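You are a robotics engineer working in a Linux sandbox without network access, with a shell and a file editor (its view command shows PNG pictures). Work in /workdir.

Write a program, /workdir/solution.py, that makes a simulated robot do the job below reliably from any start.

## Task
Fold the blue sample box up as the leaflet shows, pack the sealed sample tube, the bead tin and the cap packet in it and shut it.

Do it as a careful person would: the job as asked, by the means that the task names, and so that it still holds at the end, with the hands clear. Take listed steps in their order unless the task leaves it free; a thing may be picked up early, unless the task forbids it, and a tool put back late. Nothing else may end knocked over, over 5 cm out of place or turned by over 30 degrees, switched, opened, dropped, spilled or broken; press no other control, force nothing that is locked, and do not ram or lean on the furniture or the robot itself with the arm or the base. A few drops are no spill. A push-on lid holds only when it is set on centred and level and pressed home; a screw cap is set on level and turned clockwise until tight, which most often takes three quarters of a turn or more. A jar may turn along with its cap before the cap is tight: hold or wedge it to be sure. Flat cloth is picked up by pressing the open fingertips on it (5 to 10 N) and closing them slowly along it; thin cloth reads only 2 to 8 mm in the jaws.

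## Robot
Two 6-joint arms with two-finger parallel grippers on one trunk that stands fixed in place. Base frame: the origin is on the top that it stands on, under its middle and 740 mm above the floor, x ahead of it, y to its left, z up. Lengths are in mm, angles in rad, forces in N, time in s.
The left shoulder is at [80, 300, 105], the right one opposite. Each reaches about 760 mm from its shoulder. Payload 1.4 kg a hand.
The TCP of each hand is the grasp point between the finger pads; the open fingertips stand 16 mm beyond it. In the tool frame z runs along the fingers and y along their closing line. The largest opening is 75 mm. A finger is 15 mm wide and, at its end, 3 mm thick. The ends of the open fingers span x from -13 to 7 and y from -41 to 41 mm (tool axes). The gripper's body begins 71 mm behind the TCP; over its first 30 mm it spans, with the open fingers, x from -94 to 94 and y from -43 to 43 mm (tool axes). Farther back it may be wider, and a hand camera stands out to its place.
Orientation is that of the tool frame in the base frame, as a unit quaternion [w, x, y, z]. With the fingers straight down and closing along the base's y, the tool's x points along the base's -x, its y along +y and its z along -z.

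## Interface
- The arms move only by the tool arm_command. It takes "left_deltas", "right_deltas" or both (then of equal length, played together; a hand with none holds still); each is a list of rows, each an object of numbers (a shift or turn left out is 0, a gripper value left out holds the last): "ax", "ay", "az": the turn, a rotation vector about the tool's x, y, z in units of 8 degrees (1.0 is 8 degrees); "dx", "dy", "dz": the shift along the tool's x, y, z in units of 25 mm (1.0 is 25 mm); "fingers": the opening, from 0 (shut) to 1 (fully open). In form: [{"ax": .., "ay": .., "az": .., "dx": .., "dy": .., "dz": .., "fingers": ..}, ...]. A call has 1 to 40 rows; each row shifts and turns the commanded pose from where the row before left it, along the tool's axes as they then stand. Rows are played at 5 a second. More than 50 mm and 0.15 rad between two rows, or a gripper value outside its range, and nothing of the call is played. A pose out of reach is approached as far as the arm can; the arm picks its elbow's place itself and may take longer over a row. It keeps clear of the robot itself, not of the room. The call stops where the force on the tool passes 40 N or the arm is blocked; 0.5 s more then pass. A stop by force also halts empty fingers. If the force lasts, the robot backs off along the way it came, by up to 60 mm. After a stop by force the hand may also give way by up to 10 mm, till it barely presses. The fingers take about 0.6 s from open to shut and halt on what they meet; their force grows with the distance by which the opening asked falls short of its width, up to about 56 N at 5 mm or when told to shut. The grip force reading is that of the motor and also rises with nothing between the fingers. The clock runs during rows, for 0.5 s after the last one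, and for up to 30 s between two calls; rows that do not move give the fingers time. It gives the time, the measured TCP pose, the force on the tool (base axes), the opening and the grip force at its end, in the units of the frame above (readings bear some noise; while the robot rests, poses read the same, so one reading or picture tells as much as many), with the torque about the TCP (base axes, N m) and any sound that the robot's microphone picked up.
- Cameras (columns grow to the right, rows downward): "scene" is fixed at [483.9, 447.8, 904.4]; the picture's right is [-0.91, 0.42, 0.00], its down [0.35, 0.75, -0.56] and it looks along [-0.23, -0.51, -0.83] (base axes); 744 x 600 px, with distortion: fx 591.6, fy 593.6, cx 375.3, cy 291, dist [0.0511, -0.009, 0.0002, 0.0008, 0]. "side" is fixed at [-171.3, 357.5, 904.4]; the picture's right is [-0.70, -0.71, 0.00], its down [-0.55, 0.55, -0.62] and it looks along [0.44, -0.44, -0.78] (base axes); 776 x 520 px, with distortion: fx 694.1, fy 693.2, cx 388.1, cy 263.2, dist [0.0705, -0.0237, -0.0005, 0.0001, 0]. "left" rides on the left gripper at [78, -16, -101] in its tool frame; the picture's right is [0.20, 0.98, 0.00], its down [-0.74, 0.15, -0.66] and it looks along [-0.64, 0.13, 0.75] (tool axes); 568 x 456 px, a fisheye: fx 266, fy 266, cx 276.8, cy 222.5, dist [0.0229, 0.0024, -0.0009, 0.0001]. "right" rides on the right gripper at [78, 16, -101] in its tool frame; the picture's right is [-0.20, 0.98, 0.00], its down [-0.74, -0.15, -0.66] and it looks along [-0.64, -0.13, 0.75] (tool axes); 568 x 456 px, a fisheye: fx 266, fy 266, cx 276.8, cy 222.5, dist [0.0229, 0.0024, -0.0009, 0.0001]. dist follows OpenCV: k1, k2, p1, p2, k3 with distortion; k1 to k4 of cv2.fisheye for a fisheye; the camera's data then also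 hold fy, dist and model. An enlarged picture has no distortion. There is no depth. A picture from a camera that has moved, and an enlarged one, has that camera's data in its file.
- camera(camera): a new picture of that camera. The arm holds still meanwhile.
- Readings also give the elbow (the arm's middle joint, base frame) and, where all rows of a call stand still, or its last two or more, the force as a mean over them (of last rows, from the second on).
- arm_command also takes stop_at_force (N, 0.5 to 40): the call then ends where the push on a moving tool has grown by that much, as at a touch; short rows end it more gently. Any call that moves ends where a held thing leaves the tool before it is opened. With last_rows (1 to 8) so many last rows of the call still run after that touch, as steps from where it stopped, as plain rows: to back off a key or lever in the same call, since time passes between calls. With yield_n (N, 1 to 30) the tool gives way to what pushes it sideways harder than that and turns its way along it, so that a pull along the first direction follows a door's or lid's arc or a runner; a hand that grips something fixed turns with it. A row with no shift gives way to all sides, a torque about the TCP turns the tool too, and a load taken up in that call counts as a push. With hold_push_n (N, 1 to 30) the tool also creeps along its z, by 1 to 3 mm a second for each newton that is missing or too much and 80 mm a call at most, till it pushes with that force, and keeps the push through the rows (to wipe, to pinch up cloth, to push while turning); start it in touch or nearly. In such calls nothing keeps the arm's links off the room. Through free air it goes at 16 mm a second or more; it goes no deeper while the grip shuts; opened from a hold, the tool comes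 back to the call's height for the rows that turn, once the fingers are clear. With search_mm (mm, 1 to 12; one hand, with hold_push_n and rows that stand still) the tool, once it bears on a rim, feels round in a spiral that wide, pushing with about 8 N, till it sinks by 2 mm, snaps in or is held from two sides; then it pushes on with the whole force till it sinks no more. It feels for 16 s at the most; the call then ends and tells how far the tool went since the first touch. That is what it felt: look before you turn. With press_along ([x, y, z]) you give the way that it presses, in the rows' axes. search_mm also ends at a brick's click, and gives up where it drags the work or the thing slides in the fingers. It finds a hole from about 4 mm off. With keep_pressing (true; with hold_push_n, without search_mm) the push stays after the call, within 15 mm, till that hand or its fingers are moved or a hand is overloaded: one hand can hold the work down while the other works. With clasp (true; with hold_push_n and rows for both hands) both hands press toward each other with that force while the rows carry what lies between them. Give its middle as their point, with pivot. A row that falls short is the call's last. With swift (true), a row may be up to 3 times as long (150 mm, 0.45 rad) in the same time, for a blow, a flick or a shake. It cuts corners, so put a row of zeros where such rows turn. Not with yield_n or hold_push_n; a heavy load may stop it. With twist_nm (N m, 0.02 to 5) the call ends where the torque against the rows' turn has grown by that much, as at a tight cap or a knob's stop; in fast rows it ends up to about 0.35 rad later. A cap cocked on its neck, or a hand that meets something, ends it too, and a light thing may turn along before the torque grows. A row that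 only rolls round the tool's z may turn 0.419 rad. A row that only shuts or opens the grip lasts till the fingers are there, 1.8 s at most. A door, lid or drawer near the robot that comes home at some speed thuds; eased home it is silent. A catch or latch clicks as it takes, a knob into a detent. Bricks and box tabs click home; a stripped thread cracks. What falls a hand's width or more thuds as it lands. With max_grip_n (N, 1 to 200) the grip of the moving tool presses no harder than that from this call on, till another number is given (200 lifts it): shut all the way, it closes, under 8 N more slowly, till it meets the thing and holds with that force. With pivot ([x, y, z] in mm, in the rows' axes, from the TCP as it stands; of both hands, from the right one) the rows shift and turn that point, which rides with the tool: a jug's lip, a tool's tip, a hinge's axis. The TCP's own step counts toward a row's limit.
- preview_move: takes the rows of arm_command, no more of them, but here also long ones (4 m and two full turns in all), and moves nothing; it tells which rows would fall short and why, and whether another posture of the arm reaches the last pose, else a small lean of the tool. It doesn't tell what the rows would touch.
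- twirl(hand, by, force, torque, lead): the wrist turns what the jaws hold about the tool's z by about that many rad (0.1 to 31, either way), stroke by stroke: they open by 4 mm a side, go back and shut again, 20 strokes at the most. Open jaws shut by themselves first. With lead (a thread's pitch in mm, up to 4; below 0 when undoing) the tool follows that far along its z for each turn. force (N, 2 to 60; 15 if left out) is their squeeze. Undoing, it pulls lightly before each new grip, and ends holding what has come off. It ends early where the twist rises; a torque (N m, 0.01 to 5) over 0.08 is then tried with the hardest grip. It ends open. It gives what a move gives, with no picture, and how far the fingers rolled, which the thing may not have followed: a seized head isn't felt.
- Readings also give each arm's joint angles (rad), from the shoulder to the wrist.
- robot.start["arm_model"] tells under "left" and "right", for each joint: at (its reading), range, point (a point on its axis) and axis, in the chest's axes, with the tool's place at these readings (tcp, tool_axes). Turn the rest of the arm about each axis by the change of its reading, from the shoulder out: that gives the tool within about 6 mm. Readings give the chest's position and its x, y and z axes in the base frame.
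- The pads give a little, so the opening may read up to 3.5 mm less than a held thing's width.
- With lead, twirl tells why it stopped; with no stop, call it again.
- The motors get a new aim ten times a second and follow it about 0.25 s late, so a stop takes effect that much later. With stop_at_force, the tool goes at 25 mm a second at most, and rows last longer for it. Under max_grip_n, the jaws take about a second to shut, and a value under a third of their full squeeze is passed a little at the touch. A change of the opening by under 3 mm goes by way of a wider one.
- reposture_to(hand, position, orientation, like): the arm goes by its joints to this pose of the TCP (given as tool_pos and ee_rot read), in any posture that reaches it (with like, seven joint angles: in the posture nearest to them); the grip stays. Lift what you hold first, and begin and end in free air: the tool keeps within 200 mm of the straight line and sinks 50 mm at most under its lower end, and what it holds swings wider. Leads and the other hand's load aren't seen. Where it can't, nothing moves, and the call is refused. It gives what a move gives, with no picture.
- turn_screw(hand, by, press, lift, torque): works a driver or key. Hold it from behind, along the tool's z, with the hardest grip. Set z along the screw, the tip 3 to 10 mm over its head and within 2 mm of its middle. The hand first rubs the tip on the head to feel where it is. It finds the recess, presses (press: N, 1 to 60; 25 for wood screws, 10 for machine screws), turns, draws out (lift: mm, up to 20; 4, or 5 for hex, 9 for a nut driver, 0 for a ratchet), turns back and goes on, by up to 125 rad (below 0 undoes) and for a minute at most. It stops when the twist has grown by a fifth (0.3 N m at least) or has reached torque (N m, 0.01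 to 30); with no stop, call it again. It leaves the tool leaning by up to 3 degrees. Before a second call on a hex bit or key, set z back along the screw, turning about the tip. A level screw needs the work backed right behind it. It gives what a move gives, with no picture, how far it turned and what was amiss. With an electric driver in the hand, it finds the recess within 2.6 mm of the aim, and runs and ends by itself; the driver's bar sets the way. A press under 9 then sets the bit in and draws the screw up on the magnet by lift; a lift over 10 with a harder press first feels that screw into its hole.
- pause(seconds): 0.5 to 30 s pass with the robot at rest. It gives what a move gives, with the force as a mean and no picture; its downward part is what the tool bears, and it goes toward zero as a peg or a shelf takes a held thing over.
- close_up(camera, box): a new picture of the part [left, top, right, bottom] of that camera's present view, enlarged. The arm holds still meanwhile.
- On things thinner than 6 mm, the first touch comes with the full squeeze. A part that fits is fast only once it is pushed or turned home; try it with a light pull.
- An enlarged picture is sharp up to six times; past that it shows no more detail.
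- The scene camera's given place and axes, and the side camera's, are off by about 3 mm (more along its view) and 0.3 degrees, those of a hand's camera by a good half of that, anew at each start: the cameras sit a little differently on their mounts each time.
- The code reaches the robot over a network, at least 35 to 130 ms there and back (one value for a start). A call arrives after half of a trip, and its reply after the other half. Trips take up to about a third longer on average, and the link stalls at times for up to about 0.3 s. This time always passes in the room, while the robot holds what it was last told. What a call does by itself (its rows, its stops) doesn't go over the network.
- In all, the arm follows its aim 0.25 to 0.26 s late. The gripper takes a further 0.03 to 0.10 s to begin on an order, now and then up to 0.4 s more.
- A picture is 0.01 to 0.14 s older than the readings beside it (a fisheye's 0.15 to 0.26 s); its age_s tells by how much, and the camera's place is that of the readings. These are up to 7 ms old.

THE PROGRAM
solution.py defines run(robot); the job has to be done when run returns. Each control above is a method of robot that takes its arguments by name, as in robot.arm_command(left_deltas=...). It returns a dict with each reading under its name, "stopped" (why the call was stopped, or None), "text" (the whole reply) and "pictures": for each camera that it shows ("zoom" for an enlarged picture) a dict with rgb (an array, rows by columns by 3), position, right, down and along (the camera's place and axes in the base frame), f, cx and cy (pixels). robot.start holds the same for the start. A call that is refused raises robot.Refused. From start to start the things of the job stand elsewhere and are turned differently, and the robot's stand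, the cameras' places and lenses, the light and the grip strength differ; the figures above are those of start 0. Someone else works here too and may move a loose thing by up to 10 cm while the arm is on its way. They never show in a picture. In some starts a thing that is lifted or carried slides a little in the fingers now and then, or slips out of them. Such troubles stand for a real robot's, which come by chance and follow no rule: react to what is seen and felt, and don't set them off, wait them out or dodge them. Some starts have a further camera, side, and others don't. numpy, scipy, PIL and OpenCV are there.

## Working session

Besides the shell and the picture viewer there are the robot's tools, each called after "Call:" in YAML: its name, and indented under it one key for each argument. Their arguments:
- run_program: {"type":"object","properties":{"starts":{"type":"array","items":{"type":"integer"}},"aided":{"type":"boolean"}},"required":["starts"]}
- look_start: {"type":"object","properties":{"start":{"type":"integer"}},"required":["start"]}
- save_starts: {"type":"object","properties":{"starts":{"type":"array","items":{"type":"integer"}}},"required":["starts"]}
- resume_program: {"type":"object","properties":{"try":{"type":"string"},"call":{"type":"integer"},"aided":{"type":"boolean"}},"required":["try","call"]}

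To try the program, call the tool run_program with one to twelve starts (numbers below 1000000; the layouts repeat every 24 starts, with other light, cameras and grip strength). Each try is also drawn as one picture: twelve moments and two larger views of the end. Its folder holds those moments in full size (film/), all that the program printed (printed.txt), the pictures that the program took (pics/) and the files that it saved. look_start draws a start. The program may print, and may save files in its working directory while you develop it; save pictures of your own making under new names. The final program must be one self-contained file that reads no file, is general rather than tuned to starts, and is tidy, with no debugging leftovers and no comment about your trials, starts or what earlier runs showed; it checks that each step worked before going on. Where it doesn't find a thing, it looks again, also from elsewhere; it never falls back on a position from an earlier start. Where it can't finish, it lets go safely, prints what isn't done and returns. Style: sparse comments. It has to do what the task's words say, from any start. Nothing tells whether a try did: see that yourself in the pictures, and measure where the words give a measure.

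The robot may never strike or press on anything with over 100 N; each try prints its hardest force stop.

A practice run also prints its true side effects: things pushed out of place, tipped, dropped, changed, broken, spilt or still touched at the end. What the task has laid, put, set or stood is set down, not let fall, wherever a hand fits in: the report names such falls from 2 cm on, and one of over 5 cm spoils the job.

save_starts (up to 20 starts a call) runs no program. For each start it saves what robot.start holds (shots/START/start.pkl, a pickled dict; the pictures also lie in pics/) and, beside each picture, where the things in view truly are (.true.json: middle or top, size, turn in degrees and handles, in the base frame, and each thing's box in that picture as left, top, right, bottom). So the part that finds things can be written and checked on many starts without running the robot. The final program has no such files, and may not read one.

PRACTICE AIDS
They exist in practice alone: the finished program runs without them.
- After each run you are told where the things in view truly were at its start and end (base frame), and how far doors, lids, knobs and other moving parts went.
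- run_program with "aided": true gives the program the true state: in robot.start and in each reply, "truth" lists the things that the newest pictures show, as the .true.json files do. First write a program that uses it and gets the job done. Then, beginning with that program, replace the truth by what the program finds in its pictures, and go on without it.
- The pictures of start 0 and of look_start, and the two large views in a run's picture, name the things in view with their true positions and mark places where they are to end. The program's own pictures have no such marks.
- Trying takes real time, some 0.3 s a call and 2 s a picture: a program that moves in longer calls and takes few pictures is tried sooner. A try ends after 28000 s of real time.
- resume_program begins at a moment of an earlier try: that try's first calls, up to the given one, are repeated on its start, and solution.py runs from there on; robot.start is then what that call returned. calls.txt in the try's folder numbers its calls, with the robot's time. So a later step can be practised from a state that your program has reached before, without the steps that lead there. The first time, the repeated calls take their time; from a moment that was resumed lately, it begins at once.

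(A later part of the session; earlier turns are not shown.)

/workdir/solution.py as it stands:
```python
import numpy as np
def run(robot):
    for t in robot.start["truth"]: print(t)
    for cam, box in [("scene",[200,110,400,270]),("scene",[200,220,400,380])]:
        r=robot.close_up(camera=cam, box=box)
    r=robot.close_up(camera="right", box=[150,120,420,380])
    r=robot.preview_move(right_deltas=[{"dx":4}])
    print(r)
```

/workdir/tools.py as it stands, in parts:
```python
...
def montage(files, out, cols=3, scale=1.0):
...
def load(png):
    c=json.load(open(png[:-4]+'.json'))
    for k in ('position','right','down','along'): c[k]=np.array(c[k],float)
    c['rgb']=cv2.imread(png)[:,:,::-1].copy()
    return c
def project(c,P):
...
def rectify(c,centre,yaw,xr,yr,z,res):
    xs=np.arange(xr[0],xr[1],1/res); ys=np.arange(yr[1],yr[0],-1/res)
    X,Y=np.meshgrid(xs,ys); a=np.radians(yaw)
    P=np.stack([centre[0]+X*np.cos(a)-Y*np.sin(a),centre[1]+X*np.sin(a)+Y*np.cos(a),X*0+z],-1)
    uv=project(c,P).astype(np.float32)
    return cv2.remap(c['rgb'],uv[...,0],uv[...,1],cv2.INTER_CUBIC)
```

Call:
run_program:
  starts: [22]
  aided: true

```text
start 22: the program ran to its end; ended at 0 s after 4 calls; force stops 0; side effects: none; picture: runs/004_start22/film.png
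truly, at the start (base frame, mm): blue sample box middle [272.0, -221.0, 2.0], turned 154.0 degrees; sealed sample tube middle [275.0, 49.0, 21.0], turned -165.0 degrees; blue sample box inside top [271.0, -222.0, 3.0], turned 154.0 degrees; bead tin middle [290.0, 152.0, 18.0], turned -165.0 degrees; cap packet middle [209.0, 130.0, 18.0], turned -161.0 degrees; blue sample box left side middle [365.0, -265.0, 2.0], turned to 0.0 degrees (shut 90.0, open 0.0); blue sample box left back ear middle [326.0, -347.0, 2.0], turned to 0.0 degrees (shut 90.0, open 0.0); blue sample box left front ear middle [405.0, -182.0, 2.0], turned to -0.0 degrees (shut 90.0, open 0.0); blue sample box back wall middle [233.0, -303.0, 2.0], turned to -0.0 degrees (shut 90.0, open 0.0); blue sample box left lid wing middle [278.0, -422.0, 2.0], turned to 0.0 degrees (shut 90.0, open 0.0); blue sample box front wall middle [311.0, -139.0, 2.0], turned to -0.0 degrees (shut 90.0, open 0.0); blue sample box wall top middle [322.0, -117.0, 2.0], turned to -0.0 degrees (shut 90.0, open 0.0); blue sample box inner wall middle [332.0, -94.0, 2.0], turned to 0.0 degrees (shut 90.0, open 0.0); blue sample box lid middle [196.0, -380.0, 2.0], turned to 0.0 degrees (shut 90.0, open 0.0); sample board middle [261.0, 98.0, 7.0], turned -165.0 degrees; blue sample box right side middle [179.0, -176.0, 2.0], turned to 0.0 degrees (shut 90.0, open 0.0)
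truly, at the end (base frame, mm): blue sample box middle [272.0, -221.0, 2.0], turned 154.0 degrees; sealed sample tube middle [275.0, 49.0, 21.0], turned -165.0 degrees; blue sample box inside top [271.0, -222.0, 3.0], turned 154.0 degrees; bead tin middle [290.0, 152.0, 18.0], turned -165.0 degrees; cap packet middle [209.0, 130.0, 18.0], turned -161.0 degrees; blue sample box left side middle [365.0, -265.0, 2.0], turned to 0.0 degrees (shut 90.0, open 0.0); blue sample box left back ear middle [326.0, -347.0, 2.0], turned to 0.0 degrees (shut 90.0, open 0.0); blue sample box left front ear middle [405.0, -182.0, 2.0], turned to -0.0 degrees (shut 90.0, open 0.0); blue sample box back wall middle [233.0, -303.0, 2.0], turned to -0.0 degrees (shut 90.0, open 0.0); blue sample box left lid wing middle [278.0, -422.0, 2.0], turned to 0.0 degrees (shut 90.0, open 0.0); blue sample box front wall middle [311.0, -139.0, 2.0], turned to -0.0 degrees (shut 90.0, open 0.0); blue sample box wall top middle [322.0, -117.0, 2.0], turned to -0.0 degrees (shut 90.0, open 0.0); blue sample box inner wall middle [332.0, -94.0, 2.0], turned to 0.0 degrees (shut 90.0, open 0.0); blue sample box lid middle [196.0, -380.0, 2.0], turned to 0.0 degrees (shut 90.0, open 0.0); sample board middle [261.0, 98.0, 7.0], turned -165.0 degrees; blue sample box right side middle [179.0, -176.0, 2.0], turned to 0.0 degrees (shut 90.0, open 0.0)
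truly, parts that move: blue sample box left side turns from 90 (shut) to 0 (open) degrees: 0 at the start, 0 to 0 on the way, 0 at the end; blue sample box left back ear turns from 90 (shut) to 0 (open) degrees: 0 at the start, 0 to 0 on the way, 0 at the end; blue sample box left front ear turns from 90 (shut) to 0 (open) degrees: -0 at the start, -0 to -0 on the way, -0 at the end; blue sample box back wall turns from 90 (shut) to 0 (open) degrees: -0 at the start, -0 to -0 on the way, -0 at the end; blue sample box left lid wing turns from 90 (shut) to 0 (open) degrees: 0 at the start, 0 to 0 on the way, 0 at the end; blue sample box front wall turns from 90 (shut) to 0 (open) degrees: -0 at the start, -0 to -0 on the way, -0 at the end; blue sample box wall top turns from 90 (shut) to 0 (open) degrees: -0 at the start, -0 to -0 on the way, -0 at the end; blue sample box inner wall turns from 90 (shut) to 0 (open) degrees: 0 at the start, 0 to 0 on the way, 0 at the end
, 'top': [271.0, -222.0, 3.0], 'size': [136.0, 101.0], 'yaw': 154.0}, {'name': 'bead tin', 'centre': [290.0, 152.0, 18.0], 'size': [46.0, 46.0, 20.0], 'yaw': -165.0, 'tilt': 0, 'foot_top_z': [8.0, 28.0]}, {'name': 'cap packet', 'centre': [209.0, 130.0, 18.0], 'size': [50.0, 40.0, 20.0], 'yaw': -161.0, 'tilt': 0, 'foot_top_z': [8.0, 28.0]}, {'name': 'blue sample box left side', 'centre': [365.0, -265.0, 2.0], 'moves': 'turns', 'axis': [-0.43, -0.9, 0.0], 'pivot': [345.0, -256.0, 2.0], 'now': 0.0, 'shut_open': [90.0, 0.0]}, {'name': 'blue sample box left back ear', 'centre': [326.0, -347.0, 2.0], 'handles': [[310.0, -359.0, 2.0]], 'moves': 'turns', 'axis': [-0.9, 0.43, 0.0], 'pivot': [337.0, -325.0, 2.0], 'now': 0.0, 'shut_open': [90.0, 0.0]}, {'name': 'blue sample box left front ear', 'centre': [405.0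, -182.0, 2.0], 'handles': [[406.0, -159.0, 2.0]], 'moves': 'turns', 'axis': [0.9, -0.43, 0.0], 'pivot': [394.0, -206.0, 2.0], 'now': -0.0, 'shut_open': [90.0, 0.0]}, {'name': 'blue sample box back wall', 'centre': [233.0, -303.0, 2.0], 'moves': 'turns', 'axis': [-0.9, 0.43, 0.0], 'pivot': [242.0, -283.0, 2.0], 'now': -0.0, 'shut_open': [90.0, 0.0]}, {'name': 'blue sample box left lid wing', 'centre': [278.0, -422.0, 2.0], 'handles': [[284.0, -436.0, 2.0]], 'moves': 'turns', 'axis': [-0.43, -0.9, 0.0], 'pivot': [265.0, -413.0, 2.0], 'now': 0.0, 'shut_open': [90.0, 0.0]}, {'name': 'blue sample box front wall', 'centre': [311.0, -139.0, 2.0], 'moves': 'turns', 'axis': [0.9, -0.43, 0.0], 'pivot': [302.0, -159.0, 2.0], 'now': -0.0, 'shut_open': [90.0, 0.0]}, {'name': 'blue sample box wall top', 'centre': [322.0, -117.0, 2.0], 'moves': 'turns', 'axis': [0.9, -0.43, 0.0], 'pivot': [320.0, -120.0, 2.0], 'now': -0.0, 'shut_open': [90.0, 0.0]}, {'name': 'blue sample box inner wall', 'centre': [332.0, -94.0, 2.0], 'handles': [[338.0, -83.0, 2.0]], 'moves': 'turns', 'axis': [0.9, -0.43, 0.0], 'pivot': [323.0, -114.0, 2.0], 'now': 0.0, 'shut_open': [90.0, 0.0]}, {'name': 'blue sample box lid', 'centre': [196.0, -380.0, 2.0], 'moves': 'turns', 'axis': [-0.9, 0.43, 0.0], 'pivot': [223.0, -322.0, 2.0], 'now': 0.0, 'shut_open': [90.0, 0.0]}, {'name': 'sample board', 'centre': [261.0, 98.0, 7.0], 'size': [170.0, 200.0, 14.0], 'yaw': -165.0, 'tilt': 0, 'foot_top_z': [0.0, 14.0]}, {'name': 'blue sample box right side', 'centre': [179.0, -176.0, 2.0], 'moves': 'turns', 'axis': [0.43, 0.9, 0.0], 'pivot': [198.0, -186.0, 2.0], 'now': 0.0, 'shut_open': [90.0, 0.0]}], 'pictures': {}}
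```

```bash
cd /workdir; tail -c 2600 runs/004_start22/printed.txt | head -c 400; python3 -c "
from tools import *
a=load('runs/004_start22/pics/001_zoom.png'); b=load('runs/004_start22/pics/002_zoom.png')
res=3.5
A=rectify(a,[272,-221],154.4,(-140,140),(-180,290),3.2,res); B=rectify(b,[272,-221],154.4,(-140,140),(-180,290),3.2,res)
m=B.sum(2)>0; A[m&(np.arange(A.shape[0])[:,None]>200*res)]=B[m&(np.arange(A.shape[0])[:,None]>200*res)]
A=A[:,:,::-1].copy()
for x in range(-140,141,20):
    cv2.line(A,(int((x+140)*res),0),(int((x+140)*res),8),(0,0,255),1); cv2.putText(A,str(x),(int((x+140)*res)-10,22),0,0.4,(0,0,255))
for y in range(-180,291,10):
    cv2.line(A,(0,int((290-y)*res)),(8,int((290-y)*res)),(0,0,255),1); cv2.putText(A,str(y),(10,int((290-y)*res)+4),0,0.4,(0,0,255))
cv2.imwrite('tmp/a.png',A)
"
```

```text
26.0, 26.0], 'yaw': -165.0, 'tilt': 4, 'foot_top_z': [7.0, 35.0]}, {'name': 'blue sample box inside', 'top': [271.0, -222.0, 3.0], 'size': [136.0, 101.0], 'yaw': 154.0}, {'name': 'bead tin', 'centre': [290.0, 152.0, 18.0], 'size': [46.0, 46.0, 20.0], 'yaw': -165.0, 'tilt': 0, 'foot_top_z': [8.0, 28.0]}, {'name': 'cap packet', 'centre': [209.0, 130.0, 18.0], 'size': [50.0, 40.0, 20.0], 'yaw': -161.
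```

View /workdir/tmp/a.png

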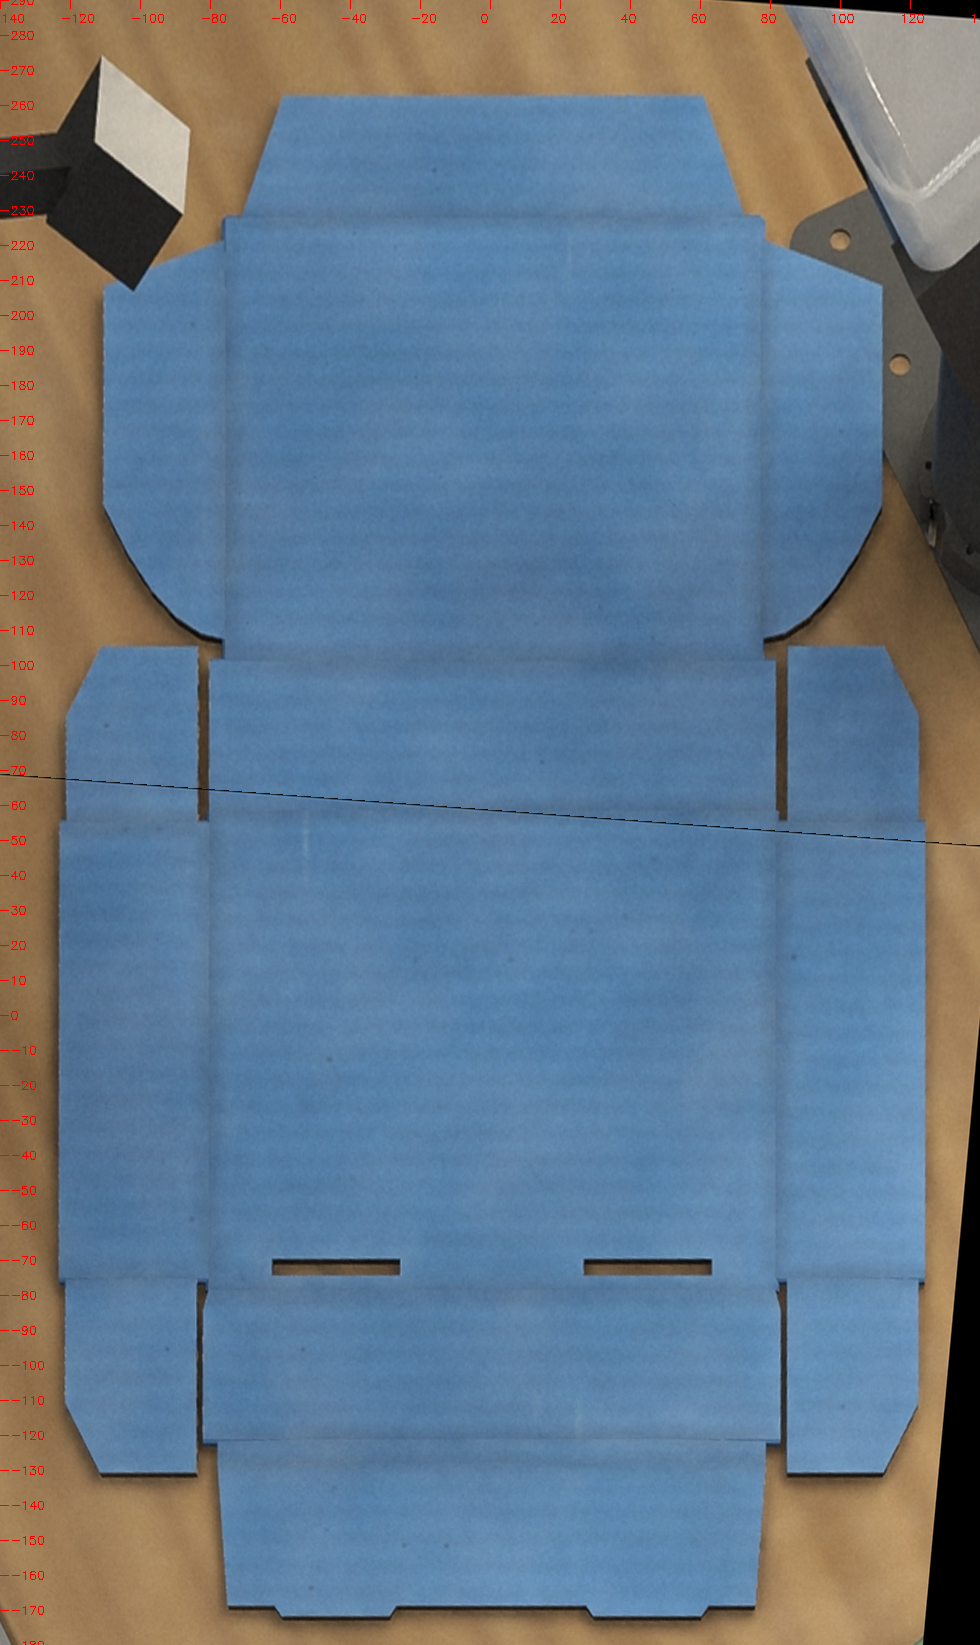

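View /workdir/runs/004_start22/pics/003_zoom.png

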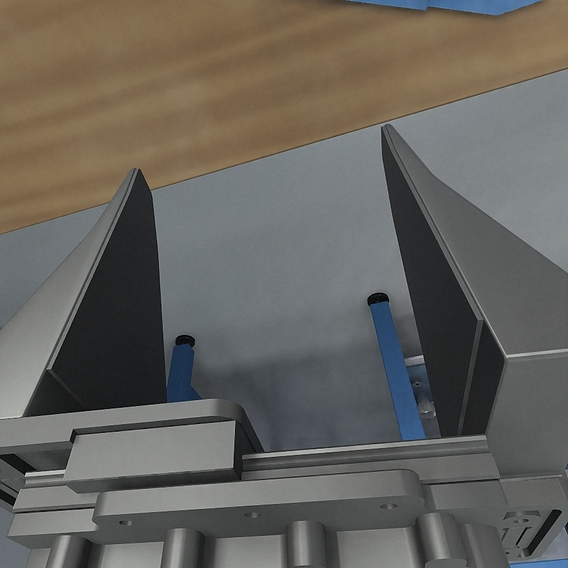

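```bash
cd /workdir; python3 -c "
s=open('runs/004_start22/printed.txt').read()
i=s.find(\"{'stopped\"); print(s[i:i+500])"
cat > lib0.py <<'E'
import numpy as np, pickle, time
from scipy.spatial.transform import Rotation as Rot
np.set_printoptions(precision=1, suppress=True, linewidth=200)
def quat(q): return Rot.from_quat([q[1],q[2],q[3],q[0]]).as_matrix()
def rv(v): return Rot.from_rotvec(v).as_matrix()
def logr(R): return Rot.from_matrix(R).as_rotvec()
def Rz(a): return rv([0,0,np.radians(a)])
def Ry(a): return rv([0,np.radians(a),0])
def Rx(a): return rv([np.radians(a),0,0])
DOWN=np.diag([-1.,1,-1])
def rows_between(p,R,p1,R1,step=30,astep=0.12,n=None):
    w=logr(R.T@R1); d=p1-p
    n=n or max(1,int(np.ceil(max(np.linalg.norm(d)/step,np.linalg.norm(w)/astep))))
    out=[]
    for i in range(n):
        s=(R@rv(w*i/n)).T@d/n/25; a=np.degrees(w/n)/8
        out.append(dict(dx=s[0],dy=s[1],dz=s[2],ax=a[0],ay=a[1],az=a[2]))
    return [{k:float(v) for k,v in r.items()} for r in out]
E
cat lib0.py > solution.py; cat >> solution.py <<'E'
def run(robot):
    r=robot.start; log=[]
    def pose(r,h): return np.array(r[h+'_tool_pos']),quat(r[h+'_ee_rot'])
    h='right'
    p,R=pose(r,h)
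    def show(tag,r):
        q,Q=pose(r,h); print(tag,r['clock'],'cmd',p,'err',q-p,np.degrees(logr(Q@R.T)),'F',r[h+'_force'],r['stopped'],list(r['pictures']))
    for i in range(2):
        t=time.time(); r=robot.arm_command(right_deltas=[{}]*2); show('zero',r); print(time.time()-t)
    print(r['text'][:200],'...',r['text'][-300:])
    for tgt,Rt in [([330,-250,200],DOWN),([230,-200,200],DOWN),([230,-200,120],Rz(40)@DOWN),([250,-100,120],Rz(80)@DOWN),([250,-250,100],Rz(-40)@DOWN),([300,-200,100],Ry(-30)@DOWN),([300,-200,100],Ry(20)@DOWN),([300,-200,100],Rx(30)@DOWN),([300,-200,100],Rx(-30)@DOWN),([230,-200,200],DOWN)]:
        tgt=np.array(tgt,float)
        t=time.time(); r=robot.arm_command(right_deltas=rows_between(p,R,tgt,Rt)); p,R=tgt,Rt; show('move',r); print(time.time()-t)
        r=robot.arm_command(right_deltas=[{}]*2); show('zero',r)
        r=robot.camera(camera=h); log.append(r)
    pickle.dump(log,open('log.pkl','wb'))
E
```

```text
{'stopped': None, 'text': 'every row is in reach', 'every row is in reach': '', 'truth': [{'name': 'blue sample box', 'centre': [272.0, -221.0, 2.0], 'size': [163.0, 138.0, 3.0], 'yaw': 154.0, 'tilt': 0, 'foot_top_z': [0.0, 3.0]}, {'name': 'sealed sample tube', 'centre': [275.0, 49.0, 21.0], 'size': [117.0, 26.0, 26.0], 'yaw': -165.0, 'tilt': 4, 'foot_top_z': [7.0, 35.0]}, {'name': 'blue sample box inside', 'top': [271.0, -222.0, 3.0], 'size': [136.0, 101.0], 'yaw': 154.0}, {'name': 'bead tin', 
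```

Call:
run_program:
  starts: [22]

```text
start 22: the program ran to its end; ended at 32 s after 32 calls; force stops 0; side effects: none; picture: runs/005_start22/film.png
truly, at the start (base frame, mm): blue sample box middle [272.0, -221.0, 2.0], turned 154.0 degrees; sealed sample tube middle [275.0, 49.0, 21.0], turned -165.0 degrees; blue sample box inside top [271.0, -222.0, 3.0], turned 154.0 degrees; bead tin middle [290.0, 152.0, 18.0], turned -165.0 degrees; cap packet middle [209.0, 130.0, 18.0], turned -161.0 degrees; blue sample box left side middle [365.0, -265.0, 2.0], turned to 0.0 degrees (shut 90.0, open 0.0); blue sample box left back ear middle [326.0, -347.0, 2.0], turned to 0.0 degrees (shut 90.0, open 0.0); blue sample box left front ear middle [405.0, -182.0, 2.0], turned to -0.0 degrees (shut 90.0, open 0.0); blue sample box back wall middle [233.0, -303.0, 2.0], turned to -0.0 degrees (shut 90.0, open 0.0); blue sample box left lid wing middle [278.0, -422.0, 2.0], turned to 0.0 degrees (shut 90.0, open 0.0); blue sample box front wall middle [311.0, -139.0, 2.0], turned to -0.0 degrees (shut 90.0, open 0.0); blue sample box wall top middle [322.0, -117.0, 2.0], turned to -0.0 degrees (shut 90.0, open 0.0); blue sample box inner wall middle [332.0, -94.0, 2.0], turned to 0.0 degrees (shut 90.0, open 0.0); blue sample box lid middle [196.0, -380.0, 2.0], turned to 0.0 degrees (shut 90.0, open 0.0); sample board middle [261.0, 98.0, 7.0], turned -165.0 degrees; blue sample box right side middle [179.0, -176.0, 2.0], turned to 0.0 degrees (shut 90.0, open 0.0)
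truly, at the end (base frame, mm): blue sample box middle [272.0, -221.0, 2.0], turned 154.0 degrees; sealed sample tube middle [275.0, 49.0, 21.0], turned -165.0 degrees; blue sample box inside top [271.0, -222.0, 3.0], turned 154.0 degrees; bead tin middle [290.0, 152.0, 18.0], turned -165.0 degrees; cap packet middle [209.0, 130.0, 18.0], turned -161.0 degrees; blue sample box back wall middle [233.0, -303.0, 2.0], turned to -0.0 degrees (shut 90.0, open 0.0); blue sample box right side middle [179.0, -176.0, 2.0], turned to 0.0 degrees (shut 90.0, open 0.0); blue sample box front wall middle [311.0, -139.0, 2.0], turned to -0.0 degrees (shut 90.0, open 0.0); blue sample box left side middle [365.0, -265.0, 2.0], turned to 0.0 degrees (shut 90.0, open 0.0); blue sample box wall top middle [322.0, -117.0, 2.0], turned to -0.0 degrees (shut 90.0, open 0.0); blue sample box right back ear middle [140.0, -258.0, 2.0], turned to 0.0 degrees (shut 90.0, open 0.0); blue sample box right front ear middle [219.0, -93.0, 2.0], turned to -0.0 degrees (shut 90.0, open 0.0); blue sample box left back ear middle [326.0, -347.0, 2.0], turned to 0.0 degrees (shut 90.0, open 0.0); blue sample box inner wall middle [332.0, -94.0, 2.0], turned to 0.0 degrees (shut 90.0, open 0.0); blue sample box left front ear middle [405.0, -182.0, 2.0], turned to -0.0 degrees (shut 90.0, open 0.0); blue sample box lid middle [196.0, -380.0, 2.0], turned to 0.0 degrees (shut 90.0, open 0.0)
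truly, parts that move: blue sample box left side turns from 90 (shut) to 0 (open) degrees: 0 at the start, 0 to 0 on the way, 0 at the end; blue sample box left back ear turns from 90 (shut) to 0 (open) degrees: 0 at the start, 0 to 0 on the way, 0 at the end; blue sample box left front ear turns from 90 (shut) to 0 (open) degrees: -0 at the start, -0 to -0 on the way, -0 at the end; blue sample box back wall turns from 90 (shut) to 0 (open) degrees: -0 at the start, -0 to -0 on the way, -0 at the end; blue sample box left lid wing turns from 90 (shut) to 0 (open) degrees: 0 at the start, 0 to 0 on the way, 0 at the end; blue sample box front wall turns from 90 (shut) to 0 (open) degrees: -0 at the start, -0 to -0 on the way, -0 at the end; blue sample box wall top turns from 90 (shut) to 0 (open) degrees: -0 at the start, -0 to -0 on the way, -0 at the end; blue sample box inner wall turns from 90 (shut) to 0 (open) degrees: 0 at the start, 0 to 0 on the way, 0 at the end
r_force: 0.2
right_joint angles: [0.005, 0.433, 0.0, 1.272, 1.431, 1.567, -0.007]
right_elbow: [190.9, -298.8, 345.1]
right joints allow a turn about the tool's z of: [2.094, -2.094]
chest position: [-0.2, 0.1, 105.1]
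chest axes: [[1.0, 0.0, 0.0], [0.0, 1.0, 0.0], [0.0, 0.0, 1.0]]
move 3.1 cmd [ 330. -250.  200.] err [ 27.6 -18.3 -30.9] [ 0.3 -0.3  0.5] F [0.4, 0.4, 0.9] None []
1.332127571105957
zero 4.0 cmd [ 330. -250.  200.] err [ 27.6 -18.3 -30.9] [ 0.3 -0.3  0.5] F [0.7, 1.1, 1.2] None []
move 5.4 cmd [ 230. -200.  200.] err [ 27.1 -19.9 -30.6] [ 0.6 -0.2  0.3] F [1.3, -0.1, 0.9] None []
1.6300740242004395
zero 6.4 cmd [ 230. -200.  200.] err [ 27.  -19.9 -30.7] [ 0.6 -0.2  0.3] F [0.7, 0.0, 0.2] None []
move 8.2 cmd [ 230. -200.  120.] err [ 27.8 -21.5 -30.2] [ 0.2 -0.5 -0. ] F [0.2, -0.3, 1.0] None []
1.9920523166656494
zero 9.1 cmd [ 230. -200.  120.] err [ 27.6 -21.4 -30.2] [ 0.2 -0.4 -0. ] F [1.0, -0.1, 0.2] None []
move 10.9 cmd [ 250. -100.  120.] err [ 27.2 -20.9 -30. ] [ 0.  -0.4  0.1] F [-1.6, -0.4, -0.8] None []
2.102243423461914
zero 11.9 cmd [ 250. -100.  120.] err [ 27.6 -20.4 -30.1] [ 0.2 -0.6  0.1] F [-0.8, 0.1, 0.7] None []
move 16.1 cmd [ 250. -250.  100.] err [ 26.7 -20.1 -29.6] [-0.  -0.4  0.6] F [1.2, 0.8, 0.8] None []
3.775177001953125
zero 17.0 cmd [ 250. -250.  100.] err [ 26.9 -20.2 -29.7] [-0.2 -0.4  0.6] F [0.0, 0.0, 0.6] None []
move 19.2 cmd [ 300. -200.  100.] err [ 26.7 -19.6 -31.4] [ 0.2 -0.5  0.1] F [0.8, 0.5, 0.8] None []
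1.8427624702453613
zero 20.2 cmd [ 300. -200.  100.] err [ 26.7 -19.6 -31.5] [ 0.2 -0.5  0.1] F [0.7, -0.4, 0.7] None []
move 22.4 cmd [ 300. -200.  100.] err [ 28.  -19.7 -30.5] [ 0.1 -0.8  0.1] F [-1.6, -1.1, 0.3] None []
1.707263469696045
zero 23.3 cmd [ 300. -200.  100.] err [ 28.1 -19.6 -31. ] [ 0.1 -0.5  0.1] F [-0.3, 0.3, 0.7] None []
move 25.1 cmd [ 300. -200.  100.] err [ 28.3 -20.1 -31.7] [-0.2 -0.1  0.1] F [-0.4, -0.5, 0.6] None []
1.9231367111206055
zero 26.1 cmd [ 300. -200.  100.] err [ 28.2 -20.1 -31.7] [-0.2 -0.1  0.1] F [1.3, 0.4, 0.0] None []
move 28.5 cmd [ 300. -200.  100.] err [ 28.1 -19.8 -30.4] [ 0.3 -0.5  0.5] F [-1.2, -1.4, -0.2] None []
2.22808837890625
zero 29.4 cmd [ 300. -200.  100.] err [ 28.1 -19.7 -30.4] [ 0.5 -0.5  0.5] F [-1.5, -0.4, -0.4] None []
move 31.0 cmd [ 230. -200.  200.] err [ 28.3 -20.8 -32.7] [-0.2 -0.7  0.3] F [0.4, 0.6, 0.6] None []
2.044167995452881
zero 32.0 cmd [ 230. -200.  200.] err [ 28.4 -20.9 -32.7] [-0.3 -0.8  0.2] F [-0.2, 0.4, -0.3] None []
```

```bash
cd /workdir; head -c 1500 runs/005_start22/printed.txt; ls runs/005_start22 runs/005_start22/*/ | head -40; head -8 runs/005_start22/calls.txt; python3 -c "
from tools import *
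montage(sorted(glob.glob('runs/005_start22/pics/*right.png'))[1:10],'tmp/a.png',3,0.9)"
```

```text
zero 1.0 cmd [ 398.9 -298.   130.9] err [0.  0.  0.1] [0. 0. 0.] F [0.6, 0.1, 0.9] None []
1.3724749088287354
zero 1.9 cmd [ 398.9 -298.   130.9] err [0.  0.  0.1] [0. 0. 0.] F [-1.0, 0.3, 0.0] None []
0.9709007740020752
clock: 1.9
left_tool_pos: [398.4, 298.0, 131.7]
left_ee_rot: [0.001, -0.002, 1.0, -0.001]
left_force: [0.0, -0.4, -0.5]
left_mean force: [0.26, -0.04, -0.03]
left_ft_torque: [0.04, -0.01, 0.0]
left_op ... g: 75.0
right_finger_force: 0.2
right_joint angles: [0.005, 0.433, 0.0, 1.272, 1.431, 1.567, -0.007]
right_elbow: [190.9, -298.8, 345.1]
right joints allow a turn about the tool's z of: [2.094, -2.094]
chest position: [-0.2, 0.1, 105.1]
chest axes: [[1.0, 0.0, 0.0], [0.0, 1.0, 0.0], [0.0, 0.0, 1.0]]
move 3.1 cmd [ 330. -250.  200.] err [ 27.6 -18.3 -30.9] [ 0.3 -0.3  0.5] F [0.4, 0.4, 0.9] None []
1.332127571105957
zero 4.0 cmd [ 330. -250.  200.] err [ 27.6 -18.3 -30.9] [ 0.3 -0.3  0.5] F [0.7, 1.1, 1.2] None []
move 5.4 cmd [ 230. -200.  200.] err [ 27.1 -19.9 -30.6] [ 0.6 -0.2  0.3] F [1.3, -0.1, 0.9] None []
1.6300740242004395
zero 6.4 cmd [ 230. -200.  200.] err [ 27.  -19.9 -30.7] [ 0.6 -0.2  0.3] F [0.7, 0.0, 0.2] None []
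move 8.2 cmd [ 230. -200.  120.] err [ 27.8 -21.5 -30.2] [ 0.2 -0.5 -0. ] F [0.2, -0.3, 1.0] None []
1.9920523166656494
zero 9.1 cmd [ 230. -200.  120.] err [ 27.6 -21.4 -30.2] [ 0.2 -0.4 -0. ] F [1.0, -0.1, 0.2] None []
move 10.9 cmd [ 250. -100.  120.] err [ 27.2 -20.9 -30. ] [ 0.  -0.4  0.1] F [-1.6, -0.4, -0.8] None []
2.10224342runs/005_start22:
calls.txt
film
film.png
log.pkl
pics
printed.txt
solution.py

runs/005_start22/film/:
00_0s.png
01_5s.png
02_5s.png
03_11s.png
04_11s.png
05_16s.png
06_16s.png
07_22s.png
08_22s.png
09_28s.png
10_28s.png
11_32s.png

runs/005_start22/pics/:
000_left.json
000_left.png
000_right.json
000_right.png
000_scene.json
000_scene.png
000_side.json
000_side.png
005_right.json
005_right.png
009_right.json
009_right.png
012_right.json
012_right.png
016_right.json
016_right.png
1 1.0 s arm_command
2 1.9 s arm_command
3 3.1 s arm_command
4 4.0 s arm_command
5 4.1 s camera
6 5.4 s arm_command
7 6.4 s arm_command
8 6.4 s camera
```

View /workdir/tmp/a.png

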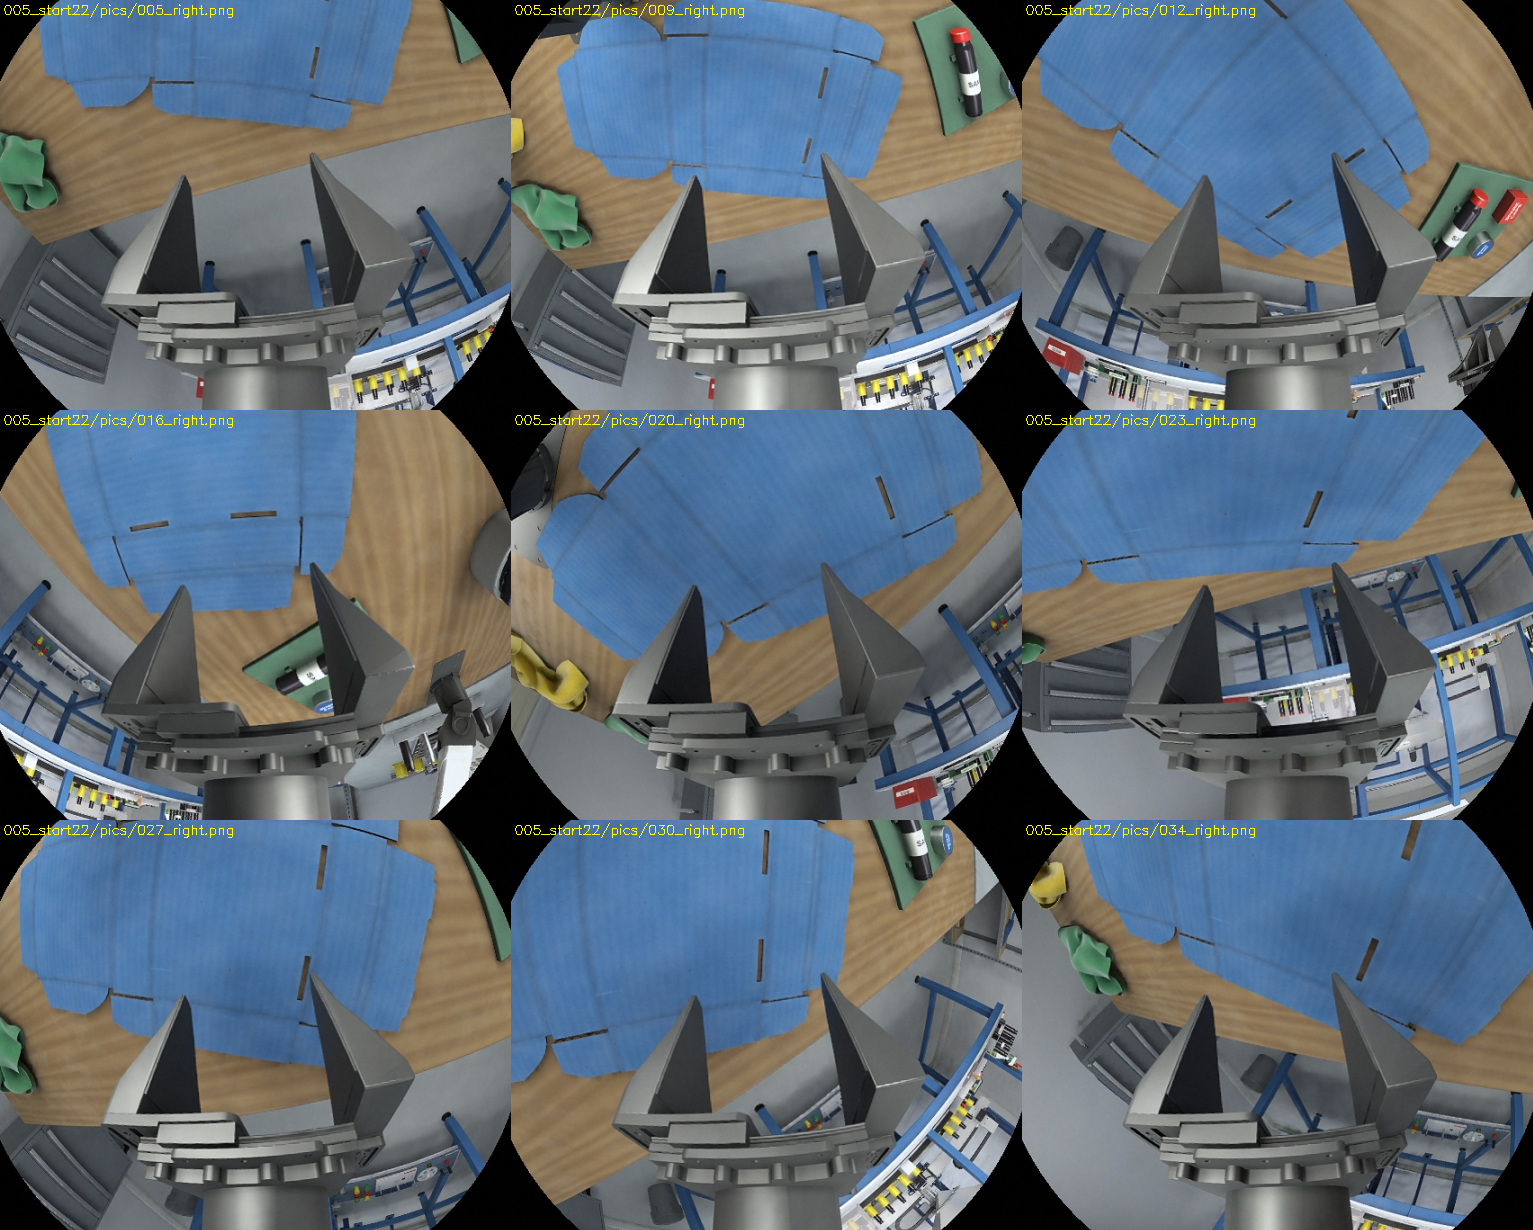

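```bash
cd /workdir; cat > tmp/fit0.py <<'E'
import sys; sys.path.insert(0,'/workdir')
from tools import *
from lib0 import *
from scipy.optimize import least_squares
from scipy.ndimage import map_coordinates
half=[(0,272.5),(60,272.5),(71,240),(77,238),(77,231.5),(111.3,218),(111.3,155),(103,139.5),(95,127.5),(88,120.5),(83,118),(77,117),(77,111.5),(81,111.5),(81,69),(84,66),(84,115.2),(112,115.2),(122,96),(122,65.5),(123.8,65.5),(123.8,-66.5),(122,-66.5),(122,-101),(112,-121),(84,-121),(84,-112),(78,-112),(75,-159),(62,-159),(60,-162),(29.5,-162),(27.5,-159),(0,-159)]
poly=half+[(-x,y) for x,y in half[::-1]]
def samples(poly,step=4):
    P=[];N=[]
    for a,b in zip(poly,poly[1:]+poly[:1]):
        a=np.array(a,float);b=np.array(b,float);L=np.linalg.norm(b-a)
        if L<7: continue
        if abs(a[0])in(81,84) and abs(b[0]) in (81,84): continue
        n=max(1,int((L-4)/step)); t=(b-a)/L
        for s in np.linspace(2.5,L-2.5,n): P.append([*(a+t*s),3.2]); N.append([-t[1],t[0],0])
    return np.array(P),np.array(N)
P,N=samples(poly)
for sx in(-1,1):
    p,n=samples([(sx*44.5-18,-64.7),(sx*44.5+18,-64.7),(sx*44.5+18,-60),(sx*44.5-18,-60)]); P=np.vstack([P,p]);N=np.vstack([N,n])
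def moved(c,x):
    c=dict(c); R=rv(x[3:6])
    for k in('right','down','along'): c[k]=R@c[k]
    c['position']=c['position']+x[:3]; return c
def fit(c,Rb,tb,x=None):
    im=c['rgb'].astype(np.float32); B=cv2.GaussianBlur(im[...,2]-im[...,0],(0,0),0.8)
    W=P@Rb.T+tb; Nw=N@Rb.T
    x=np.zeros(6) if x is None else x
    for rng in (40,25,15,8,4,3,3):
        cc=moved(c,x); u=project(cc,W); T=np.cross(Nw,[0,0,1]); t=project(cc,W+T)-u; t/=np.linalg.norm(t,axis=1)[:,None]
        n=np.stack([-t[:,1],t[:,0]],1); n*=np.sign(((project(cc,W+Nw)-u)*n).sum(1))[:,None]
        s=np.arange(-rng,rng+.1,0.5); q=u[:,None]+n[:,None]*s[None,:,None]
        v=map_coordinates(B,[q[...,1],q[...,0]],order=1,cval=np.nan)
        g=np.nan_to_num(v[:,:-2]-v[:,2:]); k=g.argmax(1).clip(1,g.shape[1]-2); i=np.arange(len(k))
        a,b,d=g[i,k-1],g[i,k],g[i,k+1]; off=s[k+1]+0.5*np.clip(0.5*(a-d)/(a-2*b+d-1e-6),-1,1)
        ok=b>12; tgt=u+n*off[:,None]
        f=lambda x:((project(moved(c,x),W[ok])-tgt[ok])*n[ok]).sum(1)
        r=least_squares(f,x,loss='cauchy',f_scale=max(0.4,rng/8),x_scale=[1,1,1,.005,.005,.005]); x=r.x
    return x,r.fun,ok,u
if __name__=='__main__':
    log=pickle.load(open('runs/005_start22/log.pkl','rb')); ims=[]
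    for r in log:
        c=r['pictures']['right']; x,res,ok,u=fit(c,Rz(154.4),np.array([272,-221,0.]))
        p=np.array(r['right_tool_pos']); R=rv(x[3:]); dp=c['position']+x[:3]+R@(p-c['position'])-p
        print(len(res),(abs(res)<1).sum(),round(np.median(abs(res)),2),'tcp',p,'dp',dp,'rot',np.degrees(x[3:]),'tool',quat(r['right_ee_rot']).T@dp,quat(r['right_ee_rot']).T@np.degrees(x[3:]),np.round(r['right_joint angles'],2).tolist())
        im=c['rgb'][...,::-1].copy()
        for a in u[ok]: cv2.circle(im,(int(round(a[0])),int(round(a[1]))),1,(0,0,255),-1)
        ims.append(im)
    montage(ims[:9],'tmp/a.png',3,0.7)
E
python3 tmp/fit0.py
```

```text
Traceback (most recent call last):
  File "/workdir/tmp/fit0.py", line 43, in <module>
    p=np.array(r['right_tool_pos']); R=rv(x[3:]); dp=c['position']+x[:3]+R@(p-c['position'])-p
               ~^^^^^^^^^^^^^^^^^^
KeyError: 'right_tool_pos'
```

```bash
cd /workdir; cat > tmp/m.py <<'E'
import sys; sys.path.insert(0,'/workdir')
from tools import *
from lib0 import *
np.set_printoptions(precision=4)
for h in('left','right'):
  A=[];T=[]
  for i in range(24):
    d=pickle.load(open(f'shots/{i}/start.pkl','rb')); c=d['pictures'][h]; R=quat(d[h+'_ee_rot']); p=np.array(d[h+'_tool_pos'])
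    T.append(R.T@(c['position']-p)); A.append(R.T@np.stack([c['right'],c['down'],c['along']],1))
  print(h,np.mean(T,0),np.std(T,0)); print(np.mean(A,0).T,np.std(A,0).max())
log=pickle.load(open('runs/005_start22/log.pkl','rb')); print({k:v for k,v in log[0].items() if k!='pictures'})
E
python3 tmp/m.py
```

```text
left [  77.6889  -16.1163 -100.8943] [0.2214 0.1796 0.2413]
[[ 0.2024  0.9793 -0.0001]
 [-0.7384  0.1526 -0.6568]
 [-0.6433  0.133   0.754 ]] 0.0010107692251364773
right [  77.6107   16.0879 -100.1796] [0.2215 0.1996 0.1578]
[[-0.2029  0.9792  0.0003]
 [-0.7384 -0.1528 -0.6568]
 [-0.6431 -0.1335  0.7541]] 0.0012015721919927474
{'stopped': None, 'text': 'taken', 'taken': ''}
```

```bash
cd /workdir; python3 - <<'E'
s=open('tmp/fit0.py').read()
s=s.replace("p=np.array(r['right_tool_pos']);","Rm=np.array([[-0.2029,0.9792,0.0003],[-0.7384,-0.1528,-0.6568],[-0.6431,-0.1335,0.7541]]).T; Rt=np.stack([c['right'],c['down'],c['along']],1)@Rm.T; p=c['position']-Rt@[77.6,16.1,-100.2];").replace("quat(r['right_ee_rot'])","Rt").replace(",np.round(r['right_joint angles'],2).tolist()","")
open('tmp/fit0.py','w').write(s)
E
python3 tmp/fit0.py
```

```text
168 167 0.09 tcp [ 357.7 -268.6  169.5] dp [0.1 2.5 0.4] rot [ 0.2  0.7 -7.9] tool [-0.1  2.5 -0.4] [-0.2  0.6  7.9]
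274 268 0.14 tcp [ 257.  -220.1  169.3] dp [-0.3  1.4 -0.3] rot [-0.2  0.7 -7.7] tool [0.3 1.4 0.3] [0.2 0.6 7.7]
186 186 0.13 tcp [ 257.5 -221.6   89.8] dp [-4.2 -2.  -0.2] rot [-0.4  0.7 -8. ] tool [4.5 1.2 0.2] [-0.1  0.8  8. ]
156 153 0.13 tcp [ 277.5 -120.6   89.9] dp [-6.3 -8.9 -1.4] rot [-1.1  0.8 -7.8] tool [9.9 4.7 1.3] [-0.5  1.3  7.8]
187 186 0.22 tcp [ 276.8 -270.4   70.7] dp [4.9 0.7 0.5] rot [ 0.4  0.6 -7.6] tool [-3.4  3.6 -0.5] [0.2 0.7 7.6]
135 134 0.13 tcp [ 326.1 -219.7   68.2] dp [-0.8 -0.7 -2.5] rot [ 3.5  0.9 -6.5] tool [ 2.  -0.7  1.8] [0.3 0.9 7.4]
200 198 0.12 tcp [ 328.4 -219.8   69.1] dp [3.2 1.  1.3] rot [-2.7  0.5 -7.5] tool [-2.6  1.  -2.3] [0.1 0.5 8. ]
135 134 0.1 tcp [ 328.1 -220.6   68.4] dp [1.5 0.5 5.3] rot [ 0.3  4.6 -6.8] tool [-1.5  3.1 -4.4] [-0.3  0.6  8.2]
162 161 0.11 tcp [ 328.3 -219.2   69.7] dp [ 1.5 -1.2 -3.4] rot [-0.3 -3.4 -6.9] tool [-1.5  0.6  3.6] [0.4 0.5 7.7]
264 262 0.15 tcp [ 258.2 -220.9  167.1] dp [-0.1  1.2 -0.5] rot [-0.3  0.5 -7.8] tool [0.1 1.2 0.5] [0.4 0.5 7.8]
```

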